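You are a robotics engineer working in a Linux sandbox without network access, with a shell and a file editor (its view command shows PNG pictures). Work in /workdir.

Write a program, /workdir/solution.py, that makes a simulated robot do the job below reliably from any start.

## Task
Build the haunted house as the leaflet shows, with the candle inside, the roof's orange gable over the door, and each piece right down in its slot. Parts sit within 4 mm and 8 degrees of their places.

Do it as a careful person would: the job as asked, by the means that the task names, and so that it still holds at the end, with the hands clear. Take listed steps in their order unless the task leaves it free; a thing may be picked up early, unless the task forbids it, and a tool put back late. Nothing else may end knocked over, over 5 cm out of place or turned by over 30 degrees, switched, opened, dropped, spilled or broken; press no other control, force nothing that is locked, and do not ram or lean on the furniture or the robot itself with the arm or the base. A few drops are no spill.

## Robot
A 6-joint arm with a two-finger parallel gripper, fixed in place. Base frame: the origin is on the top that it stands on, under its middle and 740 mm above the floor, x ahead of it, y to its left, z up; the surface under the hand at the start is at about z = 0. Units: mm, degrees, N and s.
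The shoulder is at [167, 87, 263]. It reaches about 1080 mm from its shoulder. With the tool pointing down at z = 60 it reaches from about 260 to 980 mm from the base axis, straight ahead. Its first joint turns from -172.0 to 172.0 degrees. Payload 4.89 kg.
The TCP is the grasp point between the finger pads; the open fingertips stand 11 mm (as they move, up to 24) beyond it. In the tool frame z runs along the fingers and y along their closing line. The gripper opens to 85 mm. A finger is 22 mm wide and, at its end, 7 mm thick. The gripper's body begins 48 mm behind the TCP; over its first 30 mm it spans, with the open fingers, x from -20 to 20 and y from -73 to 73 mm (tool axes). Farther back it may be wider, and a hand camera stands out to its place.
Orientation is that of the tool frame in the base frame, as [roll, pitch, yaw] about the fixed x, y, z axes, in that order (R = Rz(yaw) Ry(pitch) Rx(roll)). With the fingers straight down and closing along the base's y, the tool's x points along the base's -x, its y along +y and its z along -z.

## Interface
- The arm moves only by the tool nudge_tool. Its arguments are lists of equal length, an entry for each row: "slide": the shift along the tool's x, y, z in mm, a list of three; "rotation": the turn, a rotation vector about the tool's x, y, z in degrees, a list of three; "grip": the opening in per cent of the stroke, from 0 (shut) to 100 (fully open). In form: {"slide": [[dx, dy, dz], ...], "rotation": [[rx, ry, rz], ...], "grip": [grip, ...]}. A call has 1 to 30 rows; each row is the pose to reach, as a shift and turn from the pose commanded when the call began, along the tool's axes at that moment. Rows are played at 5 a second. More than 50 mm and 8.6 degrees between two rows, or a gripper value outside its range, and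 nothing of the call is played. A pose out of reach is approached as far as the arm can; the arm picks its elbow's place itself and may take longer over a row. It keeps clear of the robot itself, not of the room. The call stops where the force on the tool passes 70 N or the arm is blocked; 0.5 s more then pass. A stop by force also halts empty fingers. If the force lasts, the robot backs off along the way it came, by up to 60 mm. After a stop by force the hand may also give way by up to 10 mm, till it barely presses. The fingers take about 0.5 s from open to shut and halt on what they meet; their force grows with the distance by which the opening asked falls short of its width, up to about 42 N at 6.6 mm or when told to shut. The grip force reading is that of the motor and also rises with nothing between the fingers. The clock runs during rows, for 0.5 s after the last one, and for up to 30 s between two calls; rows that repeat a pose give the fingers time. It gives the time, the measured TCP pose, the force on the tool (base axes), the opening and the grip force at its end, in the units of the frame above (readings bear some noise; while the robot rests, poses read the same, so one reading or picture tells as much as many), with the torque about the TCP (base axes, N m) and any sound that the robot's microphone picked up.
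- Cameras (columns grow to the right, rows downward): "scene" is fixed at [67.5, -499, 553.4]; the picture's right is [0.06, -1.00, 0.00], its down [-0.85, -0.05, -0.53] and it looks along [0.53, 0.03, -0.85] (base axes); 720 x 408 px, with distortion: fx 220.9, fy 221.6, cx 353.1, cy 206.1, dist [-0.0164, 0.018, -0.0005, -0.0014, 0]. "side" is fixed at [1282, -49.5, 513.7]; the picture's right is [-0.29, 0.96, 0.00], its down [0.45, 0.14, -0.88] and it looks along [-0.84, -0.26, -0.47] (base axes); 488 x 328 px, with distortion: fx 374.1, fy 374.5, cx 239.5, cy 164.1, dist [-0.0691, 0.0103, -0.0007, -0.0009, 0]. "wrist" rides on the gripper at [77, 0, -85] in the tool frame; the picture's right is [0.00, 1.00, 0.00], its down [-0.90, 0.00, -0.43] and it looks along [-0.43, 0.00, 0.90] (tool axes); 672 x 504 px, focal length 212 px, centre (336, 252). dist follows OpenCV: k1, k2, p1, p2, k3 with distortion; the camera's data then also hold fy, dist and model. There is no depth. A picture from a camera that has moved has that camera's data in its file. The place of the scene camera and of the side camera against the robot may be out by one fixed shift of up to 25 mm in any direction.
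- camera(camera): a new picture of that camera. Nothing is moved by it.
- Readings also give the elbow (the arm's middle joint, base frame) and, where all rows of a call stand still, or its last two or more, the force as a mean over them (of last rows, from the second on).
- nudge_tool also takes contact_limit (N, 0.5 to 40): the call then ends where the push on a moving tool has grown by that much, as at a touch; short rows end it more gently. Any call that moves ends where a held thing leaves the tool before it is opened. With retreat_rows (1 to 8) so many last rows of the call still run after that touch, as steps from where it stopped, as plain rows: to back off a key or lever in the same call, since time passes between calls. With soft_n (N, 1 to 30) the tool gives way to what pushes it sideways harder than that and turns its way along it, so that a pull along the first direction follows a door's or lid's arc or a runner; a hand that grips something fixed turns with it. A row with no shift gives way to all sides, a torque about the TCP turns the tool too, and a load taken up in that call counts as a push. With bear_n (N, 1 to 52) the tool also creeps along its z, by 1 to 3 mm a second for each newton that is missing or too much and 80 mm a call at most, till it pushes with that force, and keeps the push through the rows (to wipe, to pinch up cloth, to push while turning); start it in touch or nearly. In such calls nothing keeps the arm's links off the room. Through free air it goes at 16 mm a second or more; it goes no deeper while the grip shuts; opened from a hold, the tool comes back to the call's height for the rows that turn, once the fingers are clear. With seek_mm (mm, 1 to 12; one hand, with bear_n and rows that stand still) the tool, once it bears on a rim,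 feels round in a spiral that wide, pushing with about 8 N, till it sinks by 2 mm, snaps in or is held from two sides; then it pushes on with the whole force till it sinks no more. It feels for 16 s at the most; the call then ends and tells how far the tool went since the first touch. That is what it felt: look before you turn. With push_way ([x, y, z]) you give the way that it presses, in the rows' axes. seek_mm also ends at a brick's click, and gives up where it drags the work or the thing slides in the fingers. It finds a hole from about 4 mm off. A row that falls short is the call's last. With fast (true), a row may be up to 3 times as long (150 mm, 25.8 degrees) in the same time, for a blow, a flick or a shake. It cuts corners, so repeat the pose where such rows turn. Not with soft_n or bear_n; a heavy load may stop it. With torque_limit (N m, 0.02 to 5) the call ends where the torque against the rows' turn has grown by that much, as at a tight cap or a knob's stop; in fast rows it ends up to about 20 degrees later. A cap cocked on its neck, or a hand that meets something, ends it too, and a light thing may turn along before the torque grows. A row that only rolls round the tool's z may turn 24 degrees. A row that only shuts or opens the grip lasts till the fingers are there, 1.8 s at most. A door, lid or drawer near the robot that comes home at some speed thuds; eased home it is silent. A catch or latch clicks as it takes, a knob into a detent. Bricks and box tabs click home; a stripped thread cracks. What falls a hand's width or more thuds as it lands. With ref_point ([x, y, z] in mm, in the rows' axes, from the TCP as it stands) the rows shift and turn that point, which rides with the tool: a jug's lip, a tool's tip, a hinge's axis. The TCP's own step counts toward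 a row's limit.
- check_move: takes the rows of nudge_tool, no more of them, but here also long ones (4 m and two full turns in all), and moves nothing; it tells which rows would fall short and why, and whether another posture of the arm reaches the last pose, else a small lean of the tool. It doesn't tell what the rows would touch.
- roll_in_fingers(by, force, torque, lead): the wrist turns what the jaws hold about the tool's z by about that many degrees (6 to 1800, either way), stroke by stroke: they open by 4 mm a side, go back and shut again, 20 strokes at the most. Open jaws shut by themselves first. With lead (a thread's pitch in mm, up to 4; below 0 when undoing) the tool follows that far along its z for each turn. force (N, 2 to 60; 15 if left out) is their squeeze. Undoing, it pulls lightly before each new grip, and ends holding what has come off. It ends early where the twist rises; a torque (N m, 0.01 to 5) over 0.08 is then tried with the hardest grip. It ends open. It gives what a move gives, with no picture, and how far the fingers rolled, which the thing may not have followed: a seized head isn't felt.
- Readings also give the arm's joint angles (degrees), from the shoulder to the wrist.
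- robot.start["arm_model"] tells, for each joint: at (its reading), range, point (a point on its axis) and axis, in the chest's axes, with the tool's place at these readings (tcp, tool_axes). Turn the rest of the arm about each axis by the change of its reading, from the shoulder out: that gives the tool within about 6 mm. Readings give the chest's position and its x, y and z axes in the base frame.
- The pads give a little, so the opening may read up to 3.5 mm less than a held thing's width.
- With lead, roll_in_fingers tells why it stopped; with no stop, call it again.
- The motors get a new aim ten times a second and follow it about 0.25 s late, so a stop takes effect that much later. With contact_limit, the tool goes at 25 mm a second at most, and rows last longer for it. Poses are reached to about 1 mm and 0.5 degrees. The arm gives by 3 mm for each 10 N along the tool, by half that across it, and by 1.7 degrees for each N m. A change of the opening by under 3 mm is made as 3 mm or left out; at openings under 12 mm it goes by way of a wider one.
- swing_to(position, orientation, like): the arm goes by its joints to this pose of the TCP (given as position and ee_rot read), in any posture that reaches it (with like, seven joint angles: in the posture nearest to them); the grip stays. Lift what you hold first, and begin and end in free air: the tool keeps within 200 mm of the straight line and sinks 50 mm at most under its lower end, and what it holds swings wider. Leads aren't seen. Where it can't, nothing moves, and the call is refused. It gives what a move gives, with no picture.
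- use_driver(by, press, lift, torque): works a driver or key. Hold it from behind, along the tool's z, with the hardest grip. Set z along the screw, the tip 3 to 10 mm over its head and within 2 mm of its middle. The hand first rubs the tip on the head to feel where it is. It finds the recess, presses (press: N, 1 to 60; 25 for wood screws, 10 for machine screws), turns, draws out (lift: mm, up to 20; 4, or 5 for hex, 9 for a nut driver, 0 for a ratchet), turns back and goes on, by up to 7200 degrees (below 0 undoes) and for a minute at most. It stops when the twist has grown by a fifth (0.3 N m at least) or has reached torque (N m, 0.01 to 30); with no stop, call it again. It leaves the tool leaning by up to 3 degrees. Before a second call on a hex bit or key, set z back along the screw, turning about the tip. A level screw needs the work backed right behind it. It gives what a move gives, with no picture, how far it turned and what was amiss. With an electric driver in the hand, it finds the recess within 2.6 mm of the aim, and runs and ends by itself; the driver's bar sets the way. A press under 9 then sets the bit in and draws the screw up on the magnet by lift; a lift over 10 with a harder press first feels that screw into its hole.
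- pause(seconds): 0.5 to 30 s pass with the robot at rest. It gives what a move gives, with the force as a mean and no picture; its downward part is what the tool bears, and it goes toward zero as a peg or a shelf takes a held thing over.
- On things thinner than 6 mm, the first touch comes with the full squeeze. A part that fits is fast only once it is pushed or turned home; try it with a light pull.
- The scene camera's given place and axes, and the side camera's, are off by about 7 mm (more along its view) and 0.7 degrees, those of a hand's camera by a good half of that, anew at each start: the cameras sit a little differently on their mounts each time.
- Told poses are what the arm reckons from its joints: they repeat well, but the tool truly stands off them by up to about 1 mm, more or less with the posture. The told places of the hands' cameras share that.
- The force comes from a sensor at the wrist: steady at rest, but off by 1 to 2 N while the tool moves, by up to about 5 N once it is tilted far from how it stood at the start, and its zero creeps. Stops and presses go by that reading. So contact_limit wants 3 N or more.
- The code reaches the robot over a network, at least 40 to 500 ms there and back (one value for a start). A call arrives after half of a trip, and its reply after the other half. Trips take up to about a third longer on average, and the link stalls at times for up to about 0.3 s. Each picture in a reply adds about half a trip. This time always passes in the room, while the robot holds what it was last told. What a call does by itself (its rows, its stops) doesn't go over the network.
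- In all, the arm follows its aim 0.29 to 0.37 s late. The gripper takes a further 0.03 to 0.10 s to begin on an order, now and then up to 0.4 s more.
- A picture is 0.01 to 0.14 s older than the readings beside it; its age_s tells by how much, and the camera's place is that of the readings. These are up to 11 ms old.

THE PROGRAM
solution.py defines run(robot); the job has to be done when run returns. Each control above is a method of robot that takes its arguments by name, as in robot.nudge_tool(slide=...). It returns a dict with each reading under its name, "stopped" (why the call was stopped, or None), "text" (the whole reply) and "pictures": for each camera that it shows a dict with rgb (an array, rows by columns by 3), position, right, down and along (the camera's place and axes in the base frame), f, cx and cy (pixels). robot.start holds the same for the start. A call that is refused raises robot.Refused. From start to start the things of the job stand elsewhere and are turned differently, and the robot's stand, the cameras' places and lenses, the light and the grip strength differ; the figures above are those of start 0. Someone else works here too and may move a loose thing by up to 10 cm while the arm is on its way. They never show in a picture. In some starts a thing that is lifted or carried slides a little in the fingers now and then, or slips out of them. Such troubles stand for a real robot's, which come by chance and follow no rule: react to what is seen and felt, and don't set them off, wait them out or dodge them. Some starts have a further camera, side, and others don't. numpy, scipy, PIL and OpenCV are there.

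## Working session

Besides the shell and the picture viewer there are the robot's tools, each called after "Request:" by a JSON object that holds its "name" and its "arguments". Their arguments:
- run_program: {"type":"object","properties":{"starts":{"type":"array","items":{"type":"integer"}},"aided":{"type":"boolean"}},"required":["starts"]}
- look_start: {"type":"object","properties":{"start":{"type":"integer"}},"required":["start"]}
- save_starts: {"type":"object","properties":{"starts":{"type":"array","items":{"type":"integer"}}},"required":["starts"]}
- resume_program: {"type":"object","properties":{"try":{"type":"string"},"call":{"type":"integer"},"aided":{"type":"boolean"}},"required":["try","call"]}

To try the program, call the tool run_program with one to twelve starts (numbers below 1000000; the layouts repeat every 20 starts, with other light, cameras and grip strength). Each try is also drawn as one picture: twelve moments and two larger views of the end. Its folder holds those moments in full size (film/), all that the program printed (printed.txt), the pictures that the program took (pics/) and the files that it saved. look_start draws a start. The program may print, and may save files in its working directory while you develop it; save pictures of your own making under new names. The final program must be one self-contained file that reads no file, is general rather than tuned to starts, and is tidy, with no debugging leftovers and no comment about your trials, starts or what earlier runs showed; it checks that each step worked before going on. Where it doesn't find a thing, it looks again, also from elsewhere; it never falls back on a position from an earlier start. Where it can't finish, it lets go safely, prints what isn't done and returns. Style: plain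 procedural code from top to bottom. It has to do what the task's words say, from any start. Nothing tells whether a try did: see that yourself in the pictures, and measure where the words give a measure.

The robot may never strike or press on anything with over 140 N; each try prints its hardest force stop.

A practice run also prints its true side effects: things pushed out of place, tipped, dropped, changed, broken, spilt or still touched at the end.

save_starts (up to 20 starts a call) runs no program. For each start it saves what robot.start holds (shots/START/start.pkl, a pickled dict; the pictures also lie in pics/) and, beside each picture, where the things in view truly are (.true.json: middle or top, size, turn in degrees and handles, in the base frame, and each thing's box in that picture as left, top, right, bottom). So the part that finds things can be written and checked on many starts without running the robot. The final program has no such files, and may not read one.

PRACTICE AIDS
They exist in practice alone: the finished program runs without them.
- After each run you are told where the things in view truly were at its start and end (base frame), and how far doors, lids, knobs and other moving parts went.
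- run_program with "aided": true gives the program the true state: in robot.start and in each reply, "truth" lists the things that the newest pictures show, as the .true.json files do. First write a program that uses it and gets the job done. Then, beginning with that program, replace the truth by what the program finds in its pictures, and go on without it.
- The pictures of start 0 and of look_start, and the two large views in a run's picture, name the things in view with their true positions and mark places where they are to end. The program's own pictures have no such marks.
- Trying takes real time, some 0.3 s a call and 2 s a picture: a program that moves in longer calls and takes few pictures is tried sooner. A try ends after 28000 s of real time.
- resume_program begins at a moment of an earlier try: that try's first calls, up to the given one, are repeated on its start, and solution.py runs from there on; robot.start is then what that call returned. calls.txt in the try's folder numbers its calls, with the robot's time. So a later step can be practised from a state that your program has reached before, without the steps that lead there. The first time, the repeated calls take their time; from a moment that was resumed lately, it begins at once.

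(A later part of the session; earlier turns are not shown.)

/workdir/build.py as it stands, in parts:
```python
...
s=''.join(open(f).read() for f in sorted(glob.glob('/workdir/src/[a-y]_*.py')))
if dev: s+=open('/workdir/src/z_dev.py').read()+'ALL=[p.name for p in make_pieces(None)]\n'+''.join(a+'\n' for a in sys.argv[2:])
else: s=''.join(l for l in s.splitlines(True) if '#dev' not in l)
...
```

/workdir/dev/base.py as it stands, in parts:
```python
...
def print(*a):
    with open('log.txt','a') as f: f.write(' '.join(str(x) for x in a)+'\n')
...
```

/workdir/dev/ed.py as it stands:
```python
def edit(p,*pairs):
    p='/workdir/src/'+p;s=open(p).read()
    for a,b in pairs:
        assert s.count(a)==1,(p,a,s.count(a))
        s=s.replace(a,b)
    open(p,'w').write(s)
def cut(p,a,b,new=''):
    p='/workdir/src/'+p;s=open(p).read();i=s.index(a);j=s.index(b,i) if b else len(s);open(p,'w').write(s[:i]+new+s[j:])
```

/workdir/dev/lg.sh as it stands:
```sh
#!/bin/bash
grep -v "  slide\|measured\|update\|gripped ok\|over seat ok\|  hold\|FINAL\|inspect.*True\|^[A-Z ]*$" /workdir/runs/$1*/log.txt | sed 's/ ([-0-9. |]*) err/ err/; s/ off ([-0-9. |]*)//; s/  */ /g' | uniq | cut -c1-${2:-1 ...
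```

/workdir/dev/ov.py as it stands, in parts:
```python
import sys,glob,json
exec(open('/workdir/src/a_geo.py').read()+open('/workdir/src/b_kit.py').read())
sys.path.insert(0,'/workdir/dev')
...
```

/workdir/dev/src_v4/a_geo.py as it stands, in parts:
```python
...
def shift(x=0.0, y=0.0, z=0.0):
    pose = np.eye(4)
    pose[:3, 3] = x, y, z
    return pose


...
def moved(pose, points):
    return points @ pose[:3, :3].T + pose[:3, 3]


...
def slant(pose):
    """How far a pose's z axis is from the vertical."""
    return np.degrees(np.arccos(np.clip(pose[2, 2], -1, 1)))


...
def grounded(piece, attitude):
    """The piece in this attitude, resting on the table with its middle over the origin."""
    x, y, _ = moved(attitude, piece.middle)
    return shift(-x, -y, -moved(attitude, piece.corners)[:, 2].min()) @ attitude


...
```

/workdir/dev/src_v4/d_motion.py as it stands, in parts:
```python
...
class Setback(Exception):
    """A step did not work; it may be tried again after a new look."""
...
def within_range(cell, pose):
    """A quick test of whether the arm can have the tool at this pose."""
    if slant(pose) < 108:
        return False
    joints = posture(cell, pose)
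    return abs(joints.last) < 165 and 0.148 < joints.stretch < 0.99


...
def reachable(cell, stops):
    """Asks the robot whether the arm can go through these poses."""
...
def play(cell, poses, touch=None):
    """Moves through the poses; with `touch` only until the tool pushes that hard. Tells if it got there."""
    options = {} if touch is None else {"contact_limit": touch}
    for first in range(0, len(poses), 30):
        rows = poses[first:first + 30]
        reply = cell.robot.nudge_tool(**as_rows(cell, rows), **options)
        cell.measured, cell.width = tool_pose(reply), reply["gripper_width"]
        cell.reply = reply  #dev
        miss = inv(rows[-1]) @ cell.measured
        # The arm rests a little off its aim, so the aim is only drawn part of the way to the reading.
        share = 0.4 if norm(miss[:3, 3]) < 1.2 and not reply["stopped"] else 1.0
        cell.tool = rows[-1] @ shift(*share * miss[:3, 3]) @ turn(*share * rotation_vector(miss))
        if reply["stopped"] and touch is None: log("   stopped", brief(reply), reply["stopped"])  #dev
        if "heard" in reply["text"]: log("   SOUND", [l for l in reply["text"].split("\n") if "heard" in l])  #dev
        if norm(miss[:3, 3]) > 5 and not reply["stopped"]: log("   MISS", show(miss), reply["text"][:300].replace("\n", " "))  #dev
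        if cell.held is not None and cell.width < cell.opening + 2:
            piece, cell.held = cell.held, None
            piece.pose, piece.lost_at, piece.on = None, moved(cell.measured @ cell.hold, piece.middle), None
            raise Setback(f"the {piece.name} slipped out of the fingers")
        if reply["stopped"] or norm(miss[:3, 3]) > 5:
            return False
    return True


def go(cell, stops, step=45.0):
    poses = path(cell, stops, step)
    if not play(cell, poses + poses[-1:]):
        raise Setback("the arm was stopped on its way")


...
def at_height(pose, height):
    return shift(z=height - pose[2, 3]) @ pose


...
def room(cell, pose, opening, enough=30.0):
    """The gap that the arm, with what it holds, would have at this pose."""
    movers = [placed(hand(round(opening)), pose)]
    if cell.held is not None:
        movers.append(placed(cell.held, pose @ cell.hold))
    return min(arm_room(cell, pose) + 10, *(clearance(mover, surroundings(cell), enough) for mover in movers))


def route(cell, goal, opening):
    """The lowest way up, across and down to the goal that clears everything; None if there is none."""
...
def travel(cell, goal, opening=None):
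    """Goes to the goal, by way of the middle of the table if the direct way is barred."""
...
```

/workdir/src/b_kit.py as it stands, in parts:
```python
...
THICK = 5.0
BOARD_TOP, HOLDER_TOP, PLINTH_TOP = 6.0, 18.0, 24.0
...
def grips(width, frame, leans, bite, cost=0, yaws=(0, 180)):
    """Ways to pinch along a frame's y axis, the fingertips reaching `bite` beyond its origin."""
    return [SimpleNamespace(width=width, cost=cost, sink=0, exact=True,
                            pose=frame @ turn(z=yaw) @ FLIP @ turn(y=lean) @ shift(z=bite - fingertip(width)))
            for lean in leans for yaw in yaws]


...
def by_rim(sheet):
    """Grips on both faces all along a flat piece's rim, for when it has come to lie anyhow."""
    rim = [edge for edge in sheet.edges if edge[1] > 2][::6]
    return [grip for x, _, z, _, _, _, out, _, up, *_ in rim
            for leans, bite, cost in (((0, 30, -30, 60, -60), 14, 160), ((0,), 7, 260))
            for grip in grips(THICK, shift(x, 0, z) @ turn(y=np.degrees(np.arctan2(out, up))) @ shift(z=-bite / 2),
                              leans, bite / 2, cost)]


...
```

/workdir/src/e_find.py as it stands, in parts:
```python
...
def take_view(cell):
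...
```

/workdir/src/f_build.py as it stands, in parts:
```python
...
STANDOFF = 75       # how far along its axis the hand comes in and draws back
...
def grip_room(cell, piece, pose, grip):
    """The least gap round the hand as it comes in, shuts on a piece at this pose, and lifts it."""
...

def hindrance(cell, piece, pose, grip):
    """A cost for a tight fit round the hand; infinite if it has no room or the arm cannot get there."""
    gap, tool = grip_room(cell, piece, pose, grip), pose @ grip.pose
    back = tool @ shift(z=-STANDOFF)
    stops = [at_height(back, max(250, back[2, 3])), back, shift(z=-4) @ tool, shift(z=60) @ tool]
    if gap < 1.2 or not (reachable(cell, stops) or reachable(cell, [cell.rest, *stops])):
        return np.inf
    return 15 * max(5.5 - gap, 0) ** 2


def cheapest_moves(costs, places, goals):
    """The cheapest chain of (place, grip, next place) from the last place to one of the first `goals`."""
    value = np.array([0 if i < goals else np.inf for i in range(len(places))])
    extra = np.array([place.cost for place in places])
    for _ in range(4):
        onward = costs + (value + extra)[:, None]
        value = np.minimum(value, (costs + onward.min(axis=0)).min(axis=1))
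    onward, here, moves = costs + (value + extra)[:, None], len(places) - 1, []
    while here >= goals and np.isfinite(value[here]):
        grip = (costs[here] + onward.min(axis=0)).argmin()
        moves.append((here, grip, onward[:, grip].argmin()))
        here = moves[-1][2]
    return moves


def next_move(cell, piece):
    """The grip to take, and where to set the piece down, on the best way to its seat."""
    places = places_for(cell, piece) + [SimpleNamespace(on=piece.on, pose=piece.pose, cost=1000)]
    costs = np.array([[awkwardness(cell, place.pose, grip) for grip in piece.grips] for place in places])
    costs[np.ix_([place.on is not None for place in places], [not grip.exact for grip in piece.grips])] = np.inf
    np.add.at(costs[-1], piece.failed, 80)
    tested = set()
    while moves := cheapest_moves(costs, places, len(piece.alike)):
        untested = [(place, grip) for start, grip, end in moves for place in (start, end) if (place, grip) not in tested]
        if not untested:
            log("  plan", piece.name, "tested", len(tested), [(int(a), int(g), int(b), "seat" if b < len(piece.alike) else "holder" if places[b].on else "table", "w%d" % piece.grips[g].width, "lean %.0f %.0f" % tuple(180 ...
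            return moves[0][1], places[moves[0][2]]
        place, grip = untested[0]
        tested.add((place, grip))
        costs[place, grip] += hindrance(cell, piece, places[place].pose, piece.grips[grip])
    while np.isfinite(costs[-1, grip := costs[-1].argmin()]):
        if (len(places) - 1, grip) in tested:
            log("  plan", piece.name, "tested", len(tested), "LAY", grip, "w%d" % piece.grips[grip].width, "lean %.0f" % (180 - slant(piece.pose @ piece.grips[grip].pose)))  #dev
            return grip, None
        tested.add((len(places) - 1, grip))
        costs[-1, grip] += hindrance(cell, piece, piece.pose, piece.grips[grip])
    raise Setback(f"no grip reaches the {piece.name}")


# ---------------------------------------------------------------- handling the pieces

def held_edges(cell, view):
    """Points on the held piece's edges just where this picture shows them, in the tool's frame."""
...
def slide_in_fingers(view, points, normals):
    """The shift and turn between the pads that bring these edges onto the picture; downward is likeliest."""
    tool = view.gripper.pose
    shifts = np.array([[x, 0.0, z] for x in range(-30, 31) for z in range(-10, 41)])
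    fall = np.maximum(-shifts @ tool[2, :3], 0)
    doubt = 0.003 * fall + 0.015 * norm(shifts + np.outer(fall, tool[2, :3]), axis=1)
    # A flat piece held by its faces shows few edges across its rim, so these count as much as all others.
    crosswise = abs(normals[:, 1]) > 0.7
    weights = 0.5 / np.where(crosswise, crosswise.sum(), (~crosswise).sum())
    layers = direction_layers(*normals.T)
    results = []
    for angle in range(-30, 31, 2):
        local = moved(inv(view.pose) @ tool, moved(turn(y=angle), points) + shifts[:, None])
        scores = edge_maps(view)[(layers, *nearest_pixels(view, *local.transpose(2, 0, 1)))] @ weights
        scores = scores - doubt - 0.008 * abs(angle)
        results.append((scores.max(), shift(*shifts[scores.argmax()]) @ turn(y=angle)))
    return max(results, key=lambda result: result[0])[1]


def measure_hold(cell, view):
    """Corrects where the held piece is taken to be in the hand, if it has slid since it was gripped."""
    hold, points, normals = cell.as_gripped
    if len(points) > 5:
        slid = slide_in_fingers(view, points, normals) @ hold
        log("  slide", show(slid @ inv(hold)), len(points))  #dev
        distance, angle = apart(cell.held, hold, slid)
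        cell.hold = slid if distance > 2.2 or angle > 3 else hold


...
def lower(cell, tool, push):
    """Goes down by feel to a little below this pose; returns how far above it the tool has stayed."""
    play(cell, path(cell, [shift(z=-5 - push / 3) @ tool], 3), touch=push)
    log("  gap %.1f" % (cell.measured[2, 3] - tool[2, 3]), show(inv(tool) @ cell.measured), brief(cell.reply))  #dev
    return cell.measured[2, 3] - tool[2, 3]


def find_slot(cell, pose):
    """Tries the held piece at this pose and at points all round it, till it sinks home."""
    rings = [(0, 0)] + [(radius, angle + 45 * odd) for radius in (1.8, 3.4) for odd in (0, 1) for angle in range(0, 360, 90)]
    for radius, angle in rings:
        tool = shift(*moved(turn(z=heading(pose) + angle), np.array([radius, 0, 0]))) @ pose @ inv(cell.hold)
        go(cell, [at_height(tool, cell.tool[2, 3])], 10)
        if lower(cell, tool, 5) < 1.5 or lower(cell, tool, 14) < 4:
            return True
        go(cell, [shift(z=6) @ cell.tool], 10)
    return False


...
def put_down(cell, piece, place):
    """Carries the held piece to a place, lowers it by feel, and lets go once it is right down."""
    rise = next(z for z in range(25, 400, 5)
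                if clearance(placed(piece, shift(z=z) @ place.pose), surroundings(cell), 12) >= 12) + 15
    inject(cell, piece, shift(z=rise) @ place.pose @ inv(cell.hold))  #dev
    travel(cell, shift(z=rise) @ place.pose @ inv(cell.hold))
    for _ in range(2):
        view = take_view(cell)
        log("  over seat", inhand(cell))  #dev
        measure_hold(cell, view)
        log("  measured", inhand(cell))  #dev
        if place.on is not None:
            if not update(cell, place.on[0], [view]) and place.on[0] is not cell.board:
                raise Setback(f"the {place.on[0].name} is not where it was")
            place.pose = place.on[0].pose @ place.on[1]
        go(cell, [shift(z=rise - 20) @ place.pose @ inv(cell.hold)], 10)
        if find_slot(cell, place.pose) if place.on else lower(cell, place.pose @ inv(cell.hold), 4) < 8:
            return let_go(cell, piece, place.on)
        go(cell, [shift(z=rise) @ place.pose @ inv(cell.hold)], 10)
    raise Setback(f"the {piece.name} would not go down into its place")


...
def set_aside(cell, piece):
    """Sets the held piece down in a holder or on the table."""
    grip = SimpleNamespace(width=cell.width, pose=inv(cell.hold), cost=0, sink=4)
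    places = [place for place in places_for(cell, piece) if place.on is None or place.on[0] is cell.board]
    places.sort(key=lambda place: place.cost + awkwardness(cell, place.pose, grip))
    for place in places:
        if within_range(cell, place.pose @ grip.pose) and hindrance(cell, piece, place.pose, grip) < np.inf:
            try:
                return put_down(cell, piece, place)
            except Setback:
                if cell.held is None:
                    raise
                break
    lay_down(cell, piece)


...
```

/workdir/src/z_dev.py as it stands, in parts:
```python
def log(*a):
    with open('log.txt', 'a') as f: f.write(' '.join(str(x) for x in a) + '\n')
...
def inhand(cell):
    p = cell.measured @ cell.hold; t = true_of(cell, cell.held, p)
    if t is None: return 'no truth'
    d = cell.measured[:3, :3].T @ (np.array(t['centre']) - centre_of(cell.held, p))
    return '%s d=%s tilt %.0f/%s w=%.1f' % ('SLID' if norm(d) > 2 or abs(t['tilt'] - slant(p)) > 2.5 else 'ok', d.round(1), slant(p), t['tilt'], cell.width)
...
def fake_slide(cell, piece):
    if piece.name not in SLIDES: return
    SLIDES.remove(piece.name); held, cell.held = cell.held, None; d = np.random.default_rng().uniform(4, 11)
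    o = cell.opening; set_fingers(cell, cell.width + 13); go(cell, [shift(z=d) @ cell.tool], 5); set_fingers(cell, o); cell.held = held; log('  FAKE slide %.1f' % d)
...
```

```bash
cd /workdir && grep -v short: runs/027_start84/log.txt | awk '/ghost tested 236/{p=1} p' | head -9 | cut -c1-170;  grep -v short: runs/027_start84/log.txt | awk '/ghost tested 247/{p=1} p' | head -9 | cut -c1-170; grep -v short: runs/027_start84/log.txt | awk '/ghost tested 636/{p=1} p' | head -10 | cut -c1-170; python - <<'E'
import glob,re,collections
out=collections.defaultdict(list)
for f in sorted(glob.glob('/workdir/runs/02[1-7]*/log.txt')):
    name=None;seq=[]
    for l in list(open(f))+['end']:
        if l.startswith('  gap'): seq.append(float(l.split()[1]))
        elif 'short:' not in l:
            if len(seq)>1: out[name].append(seq[:10])
            elif seq: out[name+' ok'].append(seq[0])
            seq=[]
            m=re.match(r"  plan (.*) tested \d+ \[\(\d+, \d+, \d+, '(\w+)'",l)
            if m: name=m[1]+'>'+m[2]
for k in sorted(out):
    if k.endswith('ok'): print(k,len(out[k]),min(out[k]),max(out[k]))
    else:
        print(k)
        for s in out[k]: print('     ',s)
E
```

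```text
  plan ghost tested 236 [(22, 294, 1, 'seat', 'w5', 'lean 33 33', 'room 8.0 3.5')]
  shut F=[0.7, -1.2, 2.7] w=5.2 g=24 off (0.2 0.3 -0.3 | 0.1 -0.0 0.2)
  gripped ok d=[0.8 0.3 0.9] tilt 0/0 w=5.2
  over seat ok d=[-0.3  0.   0.5] tilt 0/0 w=4.9
  slide (-0.0 0.0 0.0 | 0.0 0.0 -0.0) 61
  measured ok d=[-0.3  0.   0.5] tilt 0/0 w=4.9
   update plinth 0.92 (-0.2 0.2 0.0 | 0.0 0.0 0.1) err [1.4 0.3 0. ] yaw -0.0 tilt 0/0
  gap 11.0 (6.3 0.1 -9.0 | 0.1 -0.1 0.1) F=[-1.0, 0.6, 0.2] w=4.9 g=24 STOP
  gap 9.8 (5.4 0.5 -8.2 | 0.0 0.4 -0.0) F=[-1.2, 1.1, 0.3] w=4.9 g=24 STOP
  plan ghost tested 247 [(22, 297, 1, 'seat', 'w5', 'lean 33 33', 'room 8.0 3.5')]
  shut F=[0.8, -0.8, 2.7] w=4.9 g=25 off (-0.2 0.8 0.2 | -0.1 0.0 0.1)
  gripped ok d=[-0.8 -0.4  0.9] tilt 0/0 w=4.9
  over seat ok d=[-0.3 -0.5  0.7] tilt 0/0 w=4.9
  slide (-1.0 0.0 0.0 | 0.0 0.0 0.0) 66
  measured ok d=[-0.3 -0.5  0.7] tilt 0/0 w=4.9
   update plinth 0.92 (-0.0 -0.3 0.0 | 0.0 0.0 0.0) err [1.6 0.6 0. ] yaw -0.1 tilt 0/0
  gap 31.9 (-18.0 0.5 -26.3 | -0.1 0.1 0.2) F=[-1.6, 0.6, 0.8] w=4.9 g=24 STOP
  gap 11.0 (-6.4 -1.1 -9.0 | 0.3 -0.3 -0.1) F=[-1.7, 0.8, -0.4] w=4.9 g=24 STOP
  plan ghost tested 636 [(22, 631, 2, 'holder', 'w41', 'lean 45 45', 'room 4.9 8.0'), (2, 219, 4, 'holder', 'w41', 'lean 15 15', 'room 8.0 7.4'), (4, 0, 0, 'seat', 'w5', 
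  hover ghost 0.83 (-0.3 0.0 1.2 | -0.0 -0.0 0.0)
  shut F=[-0.1, -0.1, 3.0] w=41.5 g=27 off (-0.0 0.2 -0.4 | -0.0 -0.1 0.1)
  gripped ok d=[-0.5 -0.2  1.2] tilt 90/90 w=41.5
  over seat ok d=[0.2 0.1 1.5] tilt 0/0 w=41.5
  slide (-0.0 0.0 -0.0 | 0.0 0.0 0.0) 128
  measured ok d=[0.2 0.1 1.5] tilt 0/0 w=41.5
   update board 0.87 (0.2 -0.4 0.0 | 0.0 0.0 0.1) err [1.1 0.6 0. ] yaw 0.0 tilt 0/0
  gap 11.6 (8.0 -0.0 -8.3 | -0.2 0.1 0.1) F=[0.3, -0.5, -0.1] w=41.5 g=26 STOP
  gap -7.0 (-5.4 0.2 4.6 | 0.1 0.1 0.1) F=[0.5, -2.2, 8.4] w=35.7 g=16
bat>seat
      [9.7, 9.7, 9.5, 9.5, 9.5, 9.5, 9.7, 9.6, 9.5, 9.4]
      [11.1, 10.7, 11.0, 10.5, -5.4]
      [11.0, 10.7, 10.6, 10.2, 9.1, -7.5]
bat>seat ok 17 -0.4 23.9
bat>table ok 1 -0.8 -0.8
candle>seat ok 19 -1.8 0.5
chimney>seat
      [4.7, 3.7]
      [9.7, 9.6, 10.3, 10.2, 9.8, 9.8, 10.4, 10.3, 1.5, 0.6]
      [10.2, 10.2, 10.7, 10.5, 1.2]
      [16.2, 15.9, 15.8, 15.7, 7.2, 6.7, 6.4, 5.8, 6.0, 5.5]
      [17.3, 16.3, 16.4, 16.3, 16.3, 16.2, 16.1, 16.0, 11.7, 11.2]
      [14.2, 13.5, 14.2, 14.1, 13.9, 13.7, 13.6, 13.5, 13.6, 13.3]
      [9.8, 9.5, 9.7, 9.7, 9.7, 9.7, 9.7, 9.7, 9.5, 9.2]
      [10.1, 10.0, 9.9, 9.9, 10.0, 10.1, 9.9, 9.9, 9.9, 9.7]
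chimney>seat ok 9 -1.3 1.2
chimney>table ok 3 -1.4 0.7
crown>seat
      [36.1, 0.2]
crown>seat ok 15 -0.7 19.2
door wall>seat
      [11.6, 0.2]
      [11.5, -0.1]
      [10.6, 10.5, 10.6, 10.4, -1.2]
      [12.4, 0.1]
      [11.8, 11.1, 10.9, 10.1, 10.4, 9.6, 9.2, 8.2, 7.9, 7.5]
      [9.5, 0.7]
door wall>seat ok 14 -0.3 18.7
ghost>holder
      [9.8, -0.1]
      [7.1, -2.0]
      [10.3, -0.3]
      [8.4, -1.7]
      [10.9, 9.7, 9.5, -0.1]
      [10.5, -0.1]
      [9.7, 0.1]
      [10.3, -1.1]
      [11.6, -7.0]
      [10.5, 0.6]
      [9.9, -0.2]
ghost>holder ok 29 -2.6 19.5
ghost>seat
      [11.0, 9.8, 9.4, 8.4, 8.5, 7.6, 6.3, 4.9, 5.2, 3.9]
      [31.9, 11.0, 9.9, 9.4, 8.8, 8.4, 6.3, 4.7, 4.6, 3.0]
      [11.0, -0.3]
ghost>seat ok 7 -0.3 18.9
ghost>table ok 4 0.7 5.9
gravestone>holder ok 1 -0.0 -0.0
gravestone>seat
      [12.1, 0.8]
      [9.6, 0.0]
gravestone>seat ok 13 -0.6 21.4
left fence>seat
      [9.7, -0.2]
      [9.8, 0.0]
      [9.3, -0.4]
      [9.5, 0.0]
      [10.1, 9.6, 9.5, -0.4]
      [9.2, -0.3]
left fence>seat ok 6 -0.3 26.6
left wall>holder
      [11.4, 10.6, 10.0, 10.1, 10.2, 10.4, 10.1, 9.5, 10.1, 10.1]
      [12.5, 12.0, 12.3, 12.0, 11.7, 11.4, 11.4, 11.1, -0.4]
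      [12.1, 12.1, 12.3, 12.0, 12.1, 12.0, 12.2, 12.1, 12.1, 12.1]
      [11.0, -0.8]
left wall>seat
      [34.9, 31.4, -6.5]
      [42.4, 36.4, -1.3]
      [3.3, 3.3]
left wall>seat ok 12 -7.4 19.9
left wall>table ok 1 1.6 1.6
right fence>seat
      [10.0, 0.2]
      [11.8, 11.8, 12.1, 12.0, 11.8, 2.9]
      [10.7, 0.0]
      [12.0, 11.7, 11.5, 11.4, 11.5, 11.4, 11.7, 11.4, 9.8, -0.3]
      [16.4, 7.0, 7.2, 7.0, 7.3, 7.2, 8.0, 6.6, 6.9, 6.8]
      [12.5, 12.3, 12.2, 11.8, 12.2, 11.1, 11.2, 10.8, 9.4, 8.2]
right fence>seat ok 12 -0.4 23.0
right fence>table ok 1 0.6 0.6
right wall>holder
      [12.6, 12.6, 12.7, 11.7, 12.4, 12.4, 12.5, 12.4, 12.4, 12.2]
      [12.2, 0.3]
      [2.0, 2.0]
      [13.4, 13.3, 1.7, 1.4]
right wall>seat
      [42.9, 35.7, 35.0, 32.8, 32.0, 31.9, 37.3, 33.5, 37.1, 33.4]
      [3.8, 3.7]
      [40.6, 37.6, -0.9]
      [11.1, 11.0, 11.1, 11.0, 10.9, 10.9, 11.2, 11.1, 11.0, 10.9]
      [52.0, 50.0, 11.9, 11.9, 11.9, 11.9, 11.9, 11.9, 11.7, 11.7]
      [22.6, 22.4, 22.3, 22.3, 22.2, 22.2, 10.6, 10.1, 12.1, 10.2]
      [7.8, 7.8, 8.0, 7.7, 7.8, 7.8, 7.7, 7.7, 11.5, 7.9]
      [7.6, 6.2, 6.2, 6.2, 6.4, 6.2, 6.7, 6.4, 6.2, 6.2]
      [6.0, 6.0, 5.8, 5.8, 6.1, 5.9, 6.2, 5.9, 5.9, 5.6]
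      [17.1, 16.8, 5.5, 5.3, 9.2, 5.3, 5.3, 5.3, 5.6, 5.3]
      [16.6, 4.7, 4.9, 4.9, 7.0, 4.9, 8.6, 4.6, 5.0, 4.6]
      [42.3, -0.2]
      [45.9, 38.7, 1.1]
right wall>seat ok 10 -2.6 19.6
right wall>table ok 7 0.2 1.3
roof>seat
      [3.3, 3.2]
roof>seat ok 12 -0.3 0.8
trunk>seat
      [8.6, -0.5]
      [9.7, -0.0]
trunk>seat ok 15 -1.1 18.9
trunk>table ok 1 6.0 6.0
window wall>seat
      [12.6, 12.6, 13.0, 12.9, 12.6, 12.6, 12.9, 12.5, 12.8, 12.8]
      [14.1, 14.1, 14.2, 14.1, 14.3, 14.1, 13.9, 13.9, 13.8, 13.8]
      [13.3, 13.2, 13.2, 13.1, 1.8, 1.1]
      [12.6, 12.2, 12.4, 12.2, 11.8, 10.4, 12.2, 12.0, 12.1, 12.0]
      [9.8, 9.3, 9.4, 9.2, 8.8, 8.7, 8.9, 8.8, 8.9, 8.5]
window wall>seat ok 17 -1.9 18.7
window wall>table ok 2 0.7 0.8
```

```bash
cd /workdir && awk 'NF>4' runs/027_start92/calls.txt | head -5; grep -n "STOP" runs/027_start92/log.txt | grep -v "  gap" | cut -c1-160; grep -c stopped runs/027_start92/log.txt;  dev/lg.sh 027_start92 150 | grep -v short: | grep -v confirm | cut -c1-130 | head -90
```

```text
0
plinth search [0.87, 0.34, 0.47]
calib 6 [ 5.6 -4. -3.1] [-0.08 -0.14 -0.39] 0.91 err [0.8 1. 0. ] yaw -0.1 tilt 0/0
tint [1.0268304 0.99741304 0.96781826]
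board 0.66 (-0.3 0.3 0.0 | 0.0 0.0 0.0)
survey candle [0.59, 0.59, 0.57, 0.54] err [ 0.2 0.1 -1.4] yaw 104.0 tilt 15/18
survey roof [0.78, 0.78, 0.4, 0.38] err [ 0. 0.2 -0.4] yaw -0.2 tilt 0/0
survey chimney [0.73, 0.4, 0.34, 0.28] err [ 0.8 -0.1 -0.5] yaw 179.5 tilt 1/0
 plan candle tested 2 [(12, 9, 2, 'seat', 'w36', 'lean 18 0', 'room 8.0 5.5')]
 hover candle 0.66 (0.0 -0.0 -0.0 | -0.0 0.0 0.0)
 shut F=[0.9, -0.1, -0.3] w=35.2 g=32
 gap -0.3 (0.0 0.0 0.3 | -0.0 0.2 0.2) F=[1.0, -0.6, 0.8] w=35.2 g=32 STOP
 plan door wall tested 2 [(20, 0, 0, 'seat', 'w5', 'lean 0 0', 'room 8.0 8.0')]
 shut F=[0.8, -0.2, 0.6] w=4.8 g=30
 gap -0.2 (-0.4 -0.8 0.2 | -0.0 -0.0 -0.2) F=[0.9, -0.8, 0.4] w=4.8 g=31 STOP
 plan window wall tested 2 [(22, 0, 0, 'seat', 'w5', 'lean 0 0', 'room 8.0 8.0')]
 shut F=[0.6, -0.6, 0.5] w=4.8 g=30
 gap -0.1 (0.3 -0.0 0.1 | -0.1 -0.1 -0.1) F=[1.5, -0.4, 1.1] w=4.8 g=30 STOP
 plan right wall tested 2 [(48, 0, 0, 'seat', 'w5', 'lean 0 0', 'room 8.0 8.0')]
 shut F=[0.7, -0.5, 0.2] w=4.8 g=30
 gap -0.2 (-0.3 -0.1 0.2 | -0.1 -0.1 -0.2) F=[1.3, -0.3, 0.5] w=4.8 g=30 STOP
 plan left wall tested 2 [(54, 0, 0, 'seat', 'w5', 'lean 0 0', 'room 8.0 8.0')]
 shut F=[0.9, -0.7, 1.5] w=4.8 g=30
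 gap -0.2 (-0.2 -0.4 0.2 | -0.1 -0.0 0.1) F=[1.4, -0.7, 1.4] w=4.8 g=30 STOP
 gable -1.0 123.07959 60.987503 25.394815
 plan roof tested 2 [(41, 7, 0, 'seat', 'w18', 'lean 0 0', 'room 8.0 8.0')]
 hover roof 0.84 (-0.2 -0.9 -0.0 | -0.0 -0.0 -0.0)
 shut F=[1.4, -1.1, 1.8] w=18.0 g=33
 gap -0.1 (-0.4 -0.1 0.1 | 0.2 -0.2 -0.0) F=[1.3, -1.1, 0.9] w=18.0 g=33 STOP
 gable -1.0 131.88464 59.596054 25.191383
 plan bat tested 4 [(20, 4, 0, 'seat', 'w5', 'lean 20 20', 'room 5.1 5.0')]
 shut F=[2.0, -0.2, 0.2] w=4.8 g=30
 gap 20.2 (0.6 16.7 -11.5 | 1.5 -0.4 0.2) F=[-0.2, -3.1, -1.0] w=4.8 g=30 STOP
SETBACK the bat was laid down (practice)
DROPPED bat from K [ -29. -237. 11.]
 plan bat tested 46 [(20, 681, 0, 'seat', 'w69', 'lean 44 45', 'room 3.9 8.0')]
 hover bat 0.52 (-0.2 -0.0 -0.4 | -0.0 -0.0 0.0)
 shut F=[-0.7, -3.0, 7.1] w=70.0 g=33
 gap -0.4 (-0.3 0.6 0.8 | 0.1 -0.2 -0.0) F=[4.3, 0.3, 0.5] w=70.0 g=32 STOP
 plan chimney tested 2 [(38, 3, 0, 'seat', 'w24', 'lean 1 0', 'room 8.0 8.0')]
 hover chimney 0.8 (-0.2 0.2 0.0 | 0.0 -0.0 0.0)
 shut F=[1.7, -0.4, 0.5] w=24.8 g=33
 gap -0.5 (-1.1 0.5 0.5 | -0.0 0.1 0.2) F=[1.6, -0.2, 1.4] w=24.8 g=33 STOP
 plan trunk tested 2 [(20, 1, 0, 'seat', 'w5', 'lean 0 0', 'room 8.0 8.0')]
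 shut F=[1.7, -0.2, 0.1] w=4.8 g=31
 gap -0.1 (-0.1 -0.0 0.1 | 0.1 -0.1 0.2) F=[1.8, -0.5, 1.0] w=4.8 g=31 STOP
 plan crown tested 2 [(24, 0, 0, 'seat', 'w5', 'lean 0 0', 'room 8.0 8.0')]
 shut F=[2.0, 0.2, 0.5] w=4.8 g=31
 gap 0.2 (-0.7 0.1 -0.2 | -0.1 -0.1 -0.1) F=[1.8, -0.5, 1.1] w=4.8 g=31 STOP
 plan gravestone tested 2 [(20, 0, 0, 'seat', 'w5', 'lean 0 0', 'room 8.0 6.2')]
 shut F=[2.0, -0.1, 0.9] w=4.8 g=30
 gap -0.6 (-0.2 0.3 0.6 | -0.1 0.0 -0.0) F=[1.5, 0.1, -0.3] w=4.8 g=30 STOP
 plan ghost tested 202 [(22, 219, 4, 'holder', 'w41', 'lean 15 15', 'room 8.0 8.0'), (4, 0, 0, 'seat', 'w5', 'lean 0 0', 'room 8.0
 shut F=[1.1, 0.0, 0.6] w=42.0 g=33
 gap 18.3 (-13.7 -0.2 -12.1 | 0.3 -0.1 -0.0) F=[-0.5, 0.4, 1.2] w=42.0 g=33 STOP
SETBACK the ghost was laid down (practice)
DROPPED ghost from K [ -30. -247. 5.]
 plan ghost tested 570 [(22, 631, 2, 'holder', 'w41', 'lean 45 45', 'room 3.3 8.0'), (2, 219, 4, 'holder', 'w41', 'lean 15 15', 'r
 hover ghost 0.82 (-0.1 0.0 -0.5 | 0.0 0.0 -0.0)
 shut F=[-0.3, -0.4, 2.8] w=41.7 g=33
 gap -0.1 (-0.7 -0.6 -0.6 | 0.1 0.5 0.1) F=[0.0, 0.3, 1.9] w=41.7 g=33 STOP
 plan ghost tested 192 [(22, 262, 5, 'holder', 'w41', 'lean 15 15', 'room 8.0 8.0'), (5, 0, 0, 'seat', 'w5', 'lean 0 0', 'room 8.0
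 shut F=[0.5, -0.8, 1.0] w=42.0 g=32
 gap -0.3 (-0.1 -0.3 0.3 | 0.1 -0.0 -0.0) F=[1.8, 0.6, 0.6] w=42.0 g=33 STOP
 plan ghost tested 46 [(22, 0, 0, 'seat', 'w5', 'lean 0 0', 'room 8.0 3.5')]
 shut F=[1.1, -0.4, 0.8] w=4.8 g=30
 gap 11.0 (-0.3 -0.6 -11.0 | -0.2 -0.1 0.2) F=[1.6, 0.0, 0.0] w=4.8 g=30 STOP
 gap -0.3 (0.3 -0.2 0.3 | 0.1 -0.2 -0.3) F=[1.4, -0.1, 1.4] w=4.8 g=30 STOP
 plan right fence tested 45 [(20, 214, 1, 'seat', 'w60', 'lean 15 15', 'room 8.0 8.0')]
 shut F=[0.1, 0.3, 1.7] w=60.0 g=33
 gap 22.0 (18.6 0.0 -11.7 | -0.1 0.0 0.1) F=[2.5, 0.8, 2.2] w=60.0 g=33 STOP
SETBACK the right fence was laid down (practice)
DROPPED right fence from K [ -17. -235. 9.]
 plan right fence tested 38 [(20, 697, 0, 'seat', 'w59', 'lean 45 45', 'room 3.6 8.0')]
 hover right fence 0.8 (-0.1 -0.0 -1.2 | 0.0 -0.0 -0.0)
 shut F=[2.5, 0.1, 1.7] w=60.0 g=33
 gap 1.1 (-0.7 -0.1 -0.8 | -0.2 -0.2 0.0) F=[3.2, 0.8, 0.6] w=60.0 g=32 STOP
 plan left fence tested 23 [(22, 215, 0, 'seat', 'w60', 'lean 15 15', 'room 8.0 8.0')]
 shut F=[1.9, -0.5, 0.2] w=60.0 g=33
 gap 9.2 (-2.4 -0.2 -8.9 | 0.1 0.1 0.1) F=[1.8, -0.5, 0.1] w=60.0 g=33 STOP
 gap -0.3 (-0.2 -0.1 0.4 | -0.1 -0.0 0.1) F=[1.5, -1.0, 0.7] w=60.0 g=33 STOP
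```

```bash
cd /workdir && cat > /tmp/e.py <<'E'
exec(open('/workdir/dev/ed.py').read())
edit('b_kit.py',('((0, 30, -30, 60, -60), 14, 160), ((0,), 7, 260))','((0, 30, -30, 60, -60), 14, 260), ((0,), 7, 420))'))
cut('f_build.py','def hindrance(','def cheapest_moves','''def tightness(cell, piece, pose, grip):
    """A cost for a tight fit round the hand; infinite if it has no room."""
    gap = grip_room(cell, piece, pose, grip)
    return np.inf if gap < 1.2 else 15 * max(5.5 - gap, 0) ** 2


def remoteness(cell, piece, pose, grip):
    """No cost if the arm can bring the hand to this grip and away again, else an infinite one."""
    tool = pose @ grip.pose
    back = tool @ shift(z=-STANDOFF)
    stops = [at_height(back, max(250, back[2, 3])), back, shift(z=-4) @ tool, shift(z=60) @ tool]
    return 0 if reachable(cell, stops) or reachable(cell, [cell.rest, *stops]) else np.inf


''')
cut('f_build.py','    tested = set()\n','# ---------------------------------------------------------------- handling','''    tested = set()
    while True:
        moves = cheapest_moves(costs, places, len(piece.alike)) or [(len(places) - 1, costs[-1].argmin(), None)]
        _, grip, target = moves[0]
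        if costs[-1, grip] == np.inf:
            raise Setback(f"no grip reaches the {piece.name}")
        # The slow tests are only made for the best plan so far, which may then give way to another.
        untested = [(test, place, way) for test in (tightness, remoteness) for start, way, end in moves
                    for place in (start, end) if place is not None and (test, place, way) not in tested]
        if not untested:
            log("  plan", piece.name, "tested", len(tested), sum(t[0] is remoteness for t in tested), [(int(a), int(g), int(b), "seat" if b < len(piece.alike) else "holder" if places[b].on else "table", "w%d" % piece.grips[g].width, "lean %.0f %.0f" % tuple(180 - slant(places[i].pose @ piece.grips[g].pose) for i in (a, b)), "room %.1f %.1f" % tuple(grip_room(cell, piece, places[i].pose, piece.grips[g]) for i in (a, b))) if b is not None else ("LAY", int(g), "w%d" % piece.grips[g].width) for a, g, b in moves])  #dev
            return grip, None if target is None else places[target]
        test, place, way = untested[0]
        tested.add(untested[0])
        costs[place, way] += test(cell, piece, places[place].pose, piece.grips[way])


''')
edit('f_build.py',
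('''    """The grip to take, and where to set the piece down, on the best way to its seat."""''','''    """The grip to take, and where to set the piece down, on the best way to its seat; None for anywhere."""'''),
('''    # A flat piece held by its faces shows few edges across its rim, so these count as much as all others.
''','''    # Edges along and across the picture count alike, however few there are of one kind.
'''),
('''    """Corrects where the held piece is taken to be in the hand, if it has slid since it was gripped."""
    hold, points, normals = cell.as_gripped
    if len(points) > 5:
''','''    """Sees whether the held piece has slid in the fingers; a sheet held by its faces shows too little for that."""
    hold, points, normals = cell.as_gripped
    if len(points) > 5 and cell.width > THICK + 3:
'''),
('''def find_slot(cell, pose):
    """Tries the held piece at this pose and at points all round it, till it sinks home."""
    rings = [(0, 0)] + [(radius, angle + 45 * odd) for radius in (1.8, 3.4) for odd in (0, 1) for angle in range(0, 360, 90)]
''','''def feel_hold(cell, piece):
    """Touches the held piece down on the bare board, to feel how far it has slid down in the fingers."""
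    spots = moved(cell.board.pose, np.array(list(product(range(-400, 401, 40), range(-110, 151, 40), [BOARD_TOP]))))
    for spot in spots[np.argsort(norm(spots - cell.tool[:3, 3], axis=1))]:
        tool = shift(*spot) @ grounded(piece, cell.tool @ cell.hold) @ inv(cell.hold)
        if room(cell, shift(z=20) @ tool, cell.width) >= 19 and route(cell, shift(z=45) @ tool, cell.width):
            travel(cell, shift(z=45) @ tool)
            cell.hold = inv(tool) @ shift(z=-lower(cell, tool, 4)) @ tool @ cell.hold
            cell.as_gripped = (cell.hold, *held_edges(cell, take_view(cell)))
            log("  felt", inhand(cell))  #dev
            return go(cell, [shift(z=45) @ cell.tool], 10)


def find_slot(cell, pose, radii):
    """Tries the held piece at this pose and on rings round it, till it sinks home."""
    rings = [(0, 0)] + [(radius, angle + 45 * odd) for radius in radii for odd in (0, 1) for angle in range(0, 360, 90)]
'''),
('''    travel(cell, shift(z=rise) @ place.pose @ inv(cell.hold))
    for _ in range(2):
        view = take_view(cell)
''','''    for radii in ((), (1.8,), (2.6, 3.8)):
        if radii:
            feel_hold(cell, piece)
        travel(cell, shift(z=rise) @ place.pose @ inv(cell.hold))
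        view = take_view(cell)
'''),
('''        go(cell, [shift(z=rise - 20) @ place.pose @ inv(cell.hold)], 10)
        if find_slot(cell, place.pose) if''','''        if find_slot(cell, place.pose, radii) if'''),
('''        if within_range(cell, place.pose @ grip.pose) and hindrance(cell, piece, place.pose, grip) < np.inf:''',
'''        if all(test(cell, piece, place.pose, grip) < np.inf for test in (awkwardness_, tightness, remoteness)):'''),
)
edit('f_build.py',
('''        if all(test(cell, piece, place.pose, grip) < np.inf for test in (awkwardness_, tightness, remoteness)):''',
'''        if within_range(cell, place.pose @ grip.pose) and all(test(cell, piece, place.pose, grip) < np.inf
                                                              for test in (tightness, remoteness)):'''))
edit('d_motion.py',('''        if reply["stopped"] and touch is None: log''','''        if reply["stopped"] and (touch is None or "70" in reply["stopped"]): log'''))
E
python /tmp/e.py && sed -n '/^def next_move/,/^# ----/p' src/f_build.py | grep -v '#dev'; cat dev/stats.py; grep -n "hindrance" dev/*.py | head
```

```text
def next_move(cell, piece):
    """The grip to take, and where to set the piece down, on the best way to its seat; None for anywhere."""
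    places = places_for(cell, piece) + [SimpleNamespace(on=piece.on, pose=piece.pose, cost=1000)]
    costs = np.array([[awkwardness(cell, place.pose, grip) for grip in piece.grips] for place in places])
    costs[np.ix_([place.on is not None for place in places], [not grip.exact for grip in piece.grips])] = np.inf
    np.add.at(costs[-1], piece.failed, 80)
    tested = set()
    while True:
        moves = cheapest_moves(costs, places, len(piece.alike)) or [(len(places) - 1, costs[-1].argmin(), None)]
        _, grip, target = moves[0]
        if costs[-1, grip] == np.inf:
            raise Setback(f"no grip reaches the {piece.name}")
        # The slow tests are only made for the best plan so far, which may then give way to another.
        untested = [(test, place, way) for test in (tightness, remoteness) for start, way, end in moves
                    for place in (start, end) if place is not None and (test, place, way) not in tested]
        if not untested:
            return grip, None if target is None else places[target]
        test, place, way = untested[0]
        tested.add(untested[0])
        costs[place, way] += test(cell, piece, places[place].pose, piece.grips[way])


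# ---------------------------------------------------------------- handling the pieces
exec(open('/workdir/dev/sim.py').read())
D=pickle.load(open(f'/workdir/dev/drops{sys.argv[1]}.pkl','rb'));out=[];last=['']
def log(*a): last[0]=' '.join(map(str,a))
sel=eval(sys.argv[2]) if len(sys.argv)>2 else range(len(D));key=None
for i in sel:
    start,name,T=D[i]
    if key!=(start,name): c=scene(start,name);key=start,name
    p=c.by[name];p.pose=T;p.on=slot_at(c,p,T);t=time.time()
    if p.on: continue
    try: g,place=next_move(c,p);r='lay' if place is None else 'ok%d'%last[0].count("'w")
    except Setback as e: r='FAIL'
    print(i,start,name,r,round(time.time()-t),moved(inv(c.board.pose)@T,p.middle).round().astype(int).tolist(),'n_z %.2f'%T[2,1],round(slant(T)),last[0][last[0].find('tested'):] if r!='FAIL' else '',flush=True)
```

```bash
cd /workdir && cat > /tmp/e.py <<'E'
exec(open('/workdir/dev/ed.py').read())
edit('f_build.py',
('''        if room(cell, shift(z=20) @ tool, cell.width) >= 19 and route(cell, shift(z=45) @ tool, cell.width):
''','''        if room(cell, shift(z=20) @ tool, cell.width) >= 19 and reachable(cell, [shift(z=150) @ tool, tool]):
'''))
edit('z_dev.py',('uniform(4, 11)','uniform(5, 14)'))
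E
python /tmp/e.py; grep -c "no longer where" runs/0*/log.txt | grep -v ":0"; grep -h "confirm \(candle\|roof\|chimney\)" runs/0*/log.txt | awk '{gsub(/[()]/,""); if ($8*$8+$9*$9>400) print}' | cut -c1-140 | head -20; python build.py dev "SLIDES=['door wall','right wall','bat','crown','left fence','gravestone','ghost','candle']"
```

```text
runs/022_start45/log.txt:1
runs/025_start52/log.txt:1
  confirm candle fit 0.49 paint 0.78 4.8 -40.3 38.0 | -88.9 29.4 -9.0 err [ -36.4 -402.6    6.3] yaw 16.9 tilt 110/14
  confirm candle fit 0.74 paint 0.82 loose -76.9 -54.2 5.9 | -16.3 6.4 66.8 err [ 0.9 -0.1  0.1] yaw 103.4 tilt 1/0
1592 lines
```

Request:
{"name": "run_program", "arguments": {"starts": [101,103], "aided": true}}

```text
start 101: the program ran to its end; ended at 999 s after 691 calls; force stops 0; side effects: none; picture: runs/028_start101/film.png
truly, at the start (base frame, mm): house plinth middle [490.0, -254.0, 15.0], turned -180.0 degrees; door wall middle [705.0, -389.0, 80.0], turned 180.0 degrees; window wall middle [850.0, -389.0, 80.0], turned -180.0 degrees; side wall middle [705.0, -304.0, 45.0], turned 180.0 degrees; side wall middle [850.0, -304.0, 45.0], turned 180.0 degrees; flameless candle middle [563.0, -127.0, 32.0], turned 112.0 degrees; house roof middle [255.0, -359.0, 52.0], turned 180.0 degrees; chimney middle [746.0, -176.0, 29.0], turned -136.0 degrees; wooden bat middle [285.0, -214.0, 33.0], turned 180.0 degrees; tree trunk middle [115.0, -384.0, 55.0], turned 180.0 degrees; tree crown middle [115.0, -294.0, 68.0], turned -180.0 degrees; picket fence middle [680.0, -224.0, 33.0], turned 180.0 degrees; picket fence middle [775.0, -224.0, 33.0], turned 180.0 degrees; gravestone middle [865.0, -224.0, 33.0], turned 180.0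 degrees; wooden ghost middle [190.0, -214.0, 40.0], turned 180.0 degrees
truly, at the end (base frame, mm): house plinth middle [491.0, -253.0, 15.0], turned -180.0 degrees; door wall middle [531.0, -240.0, 86.0], turned 180.0 degrees; window wall middle [531.0, -316.0, 86.0], turned 180.0 degrees; side wall middle [488.0, -277.0, 63.0], turned 90.0 degrees; side wall middle [574.0, -278.0, 63.0], turned 90.0 degrees; flameless candle middle [531.0, -277.0, 38.0], turned 70.0 degrees; house roof middle [531.0, -278.0, 130.0], turned 180.0 degrees; chimney middle [531.0, -314.0, 189.0], turned 180.0 degrees; wooden bat middle [531.0, -238.0, 191.0], turned 180.0 degrees; tree trunk middle [412.0, -288.0, 61.0], turned 180.0 degrees; tree crown middle [412.0, -287.0, 86.0], turned 90.0 degrees; picket fence middle [483.0, -185.0, 39.0], turned -1.0 degrees; picket fence middle [579.0, -185.0, 39.0], turned -180.0 degrees; gravestone middle [391.0, -187.0, 39.0], turned -180.0 degrees; wooden ghost middle [431.0, -219.0, 46.0], turned -180.0 degrees; house board middle [490.0, -274.0, 9.0], turned 180.0 degrees
The house is built.

start 103: the program ran to its end; ended at 1686 s after 980 calls; force stops 0; side effects: none; picture: runs/028_start103/film.png
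truly, at the start (base frame, mm): house plinth middle [440.0, -304.0, 15.0], turned -180.0 degrees; door wall middle [655.0, -439.0, 80.0], turned 180.0 degrees; window wall middle [800.0, -439.0, 80.0], turned -180.0 degrees; side wall middle [655.0, -354.0, 45.0], turned 180.0 degrees; side wall middle [800.0, -354.0, 45.0], turned 180.0 degrees; flameless candle middle [490.0, -183.0, 32.0], turned -155.0 degrees; house roof middle [205.0, -409.0, 52.0], turned 180.0 degrees; chimney middle [737.0, -124.0, 23.0], turned -116.0 degrees; wooden bat middle [235.0, -264.0, 33.0], turned 180.0 degrees; tree trunk middle [65.0, -434.0, 55.0], turned 180.0 degrees; tree crown middle [65.0, -344.0, 68.0], turned -180.0 degrees; picket fence middle [630.0, -274.0, 33.0], turned 180.0 degrees; picket fence middle [725.0, -274.0, 33.0], turned 180.0 degrees; gravestone middle [815.0, -274.0, 33.0], turned 180.0 degrees; wooden ghost middle [140.0, -264.0, 40.0], turned 180.0 degrees
truly, at the end (base frame, mm): house plinth middle [441.0, -306.0, 15.0], turned -180.0 degrees; door wall middle [481.0, -293.0, 86.0], turned 180.0 degrees; window wall middle [481.0, -369.0, 86.0], turned 0.0 degrees; side wall middle [438.0, -331.0, 63.0], turned -90.0 degrees; side wall middle [524.0, -331.0, 63.0], turned 90.0 degrees; flameless candle middle [481.0, -331.0, 38.0], turned -153.0 degrees; house roof middle [481.0, -331.0, 130.0], turned -180.0 degrees; chimney middle [481.0, -367.0, 189.0], turned -180.0 degrees; wooden bat middle [481.0, -292.0, 191.0], turned -180.0 degrees; tree trunk middle [362.0, -341.0, 61.0], turned -180.0 degrees; tree crown middle [362.0, -341.0, 86.0], turned 90.0 degrees; picket fence middle [433.0, -238.0, 39.0], turned 0.0 degrees; picket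 fence middle [529.0, -238.0, 39.0], turned -180.0 degrees; gravestone middle [341.0, -240.0, 39.0], turned -180.0 degrees; wooden ghost middle [381.0, -272.0, 46.0], turned -179.0 degrees; house board middle [440.0, -324.0, 9.0], turned 180.0 degrees
Setback: the window wall slipped out of the fingers.
Setback: the right wall slipped out of the fingers.
Setback: the right wall slipped out of the fingers.
The house is built.
```

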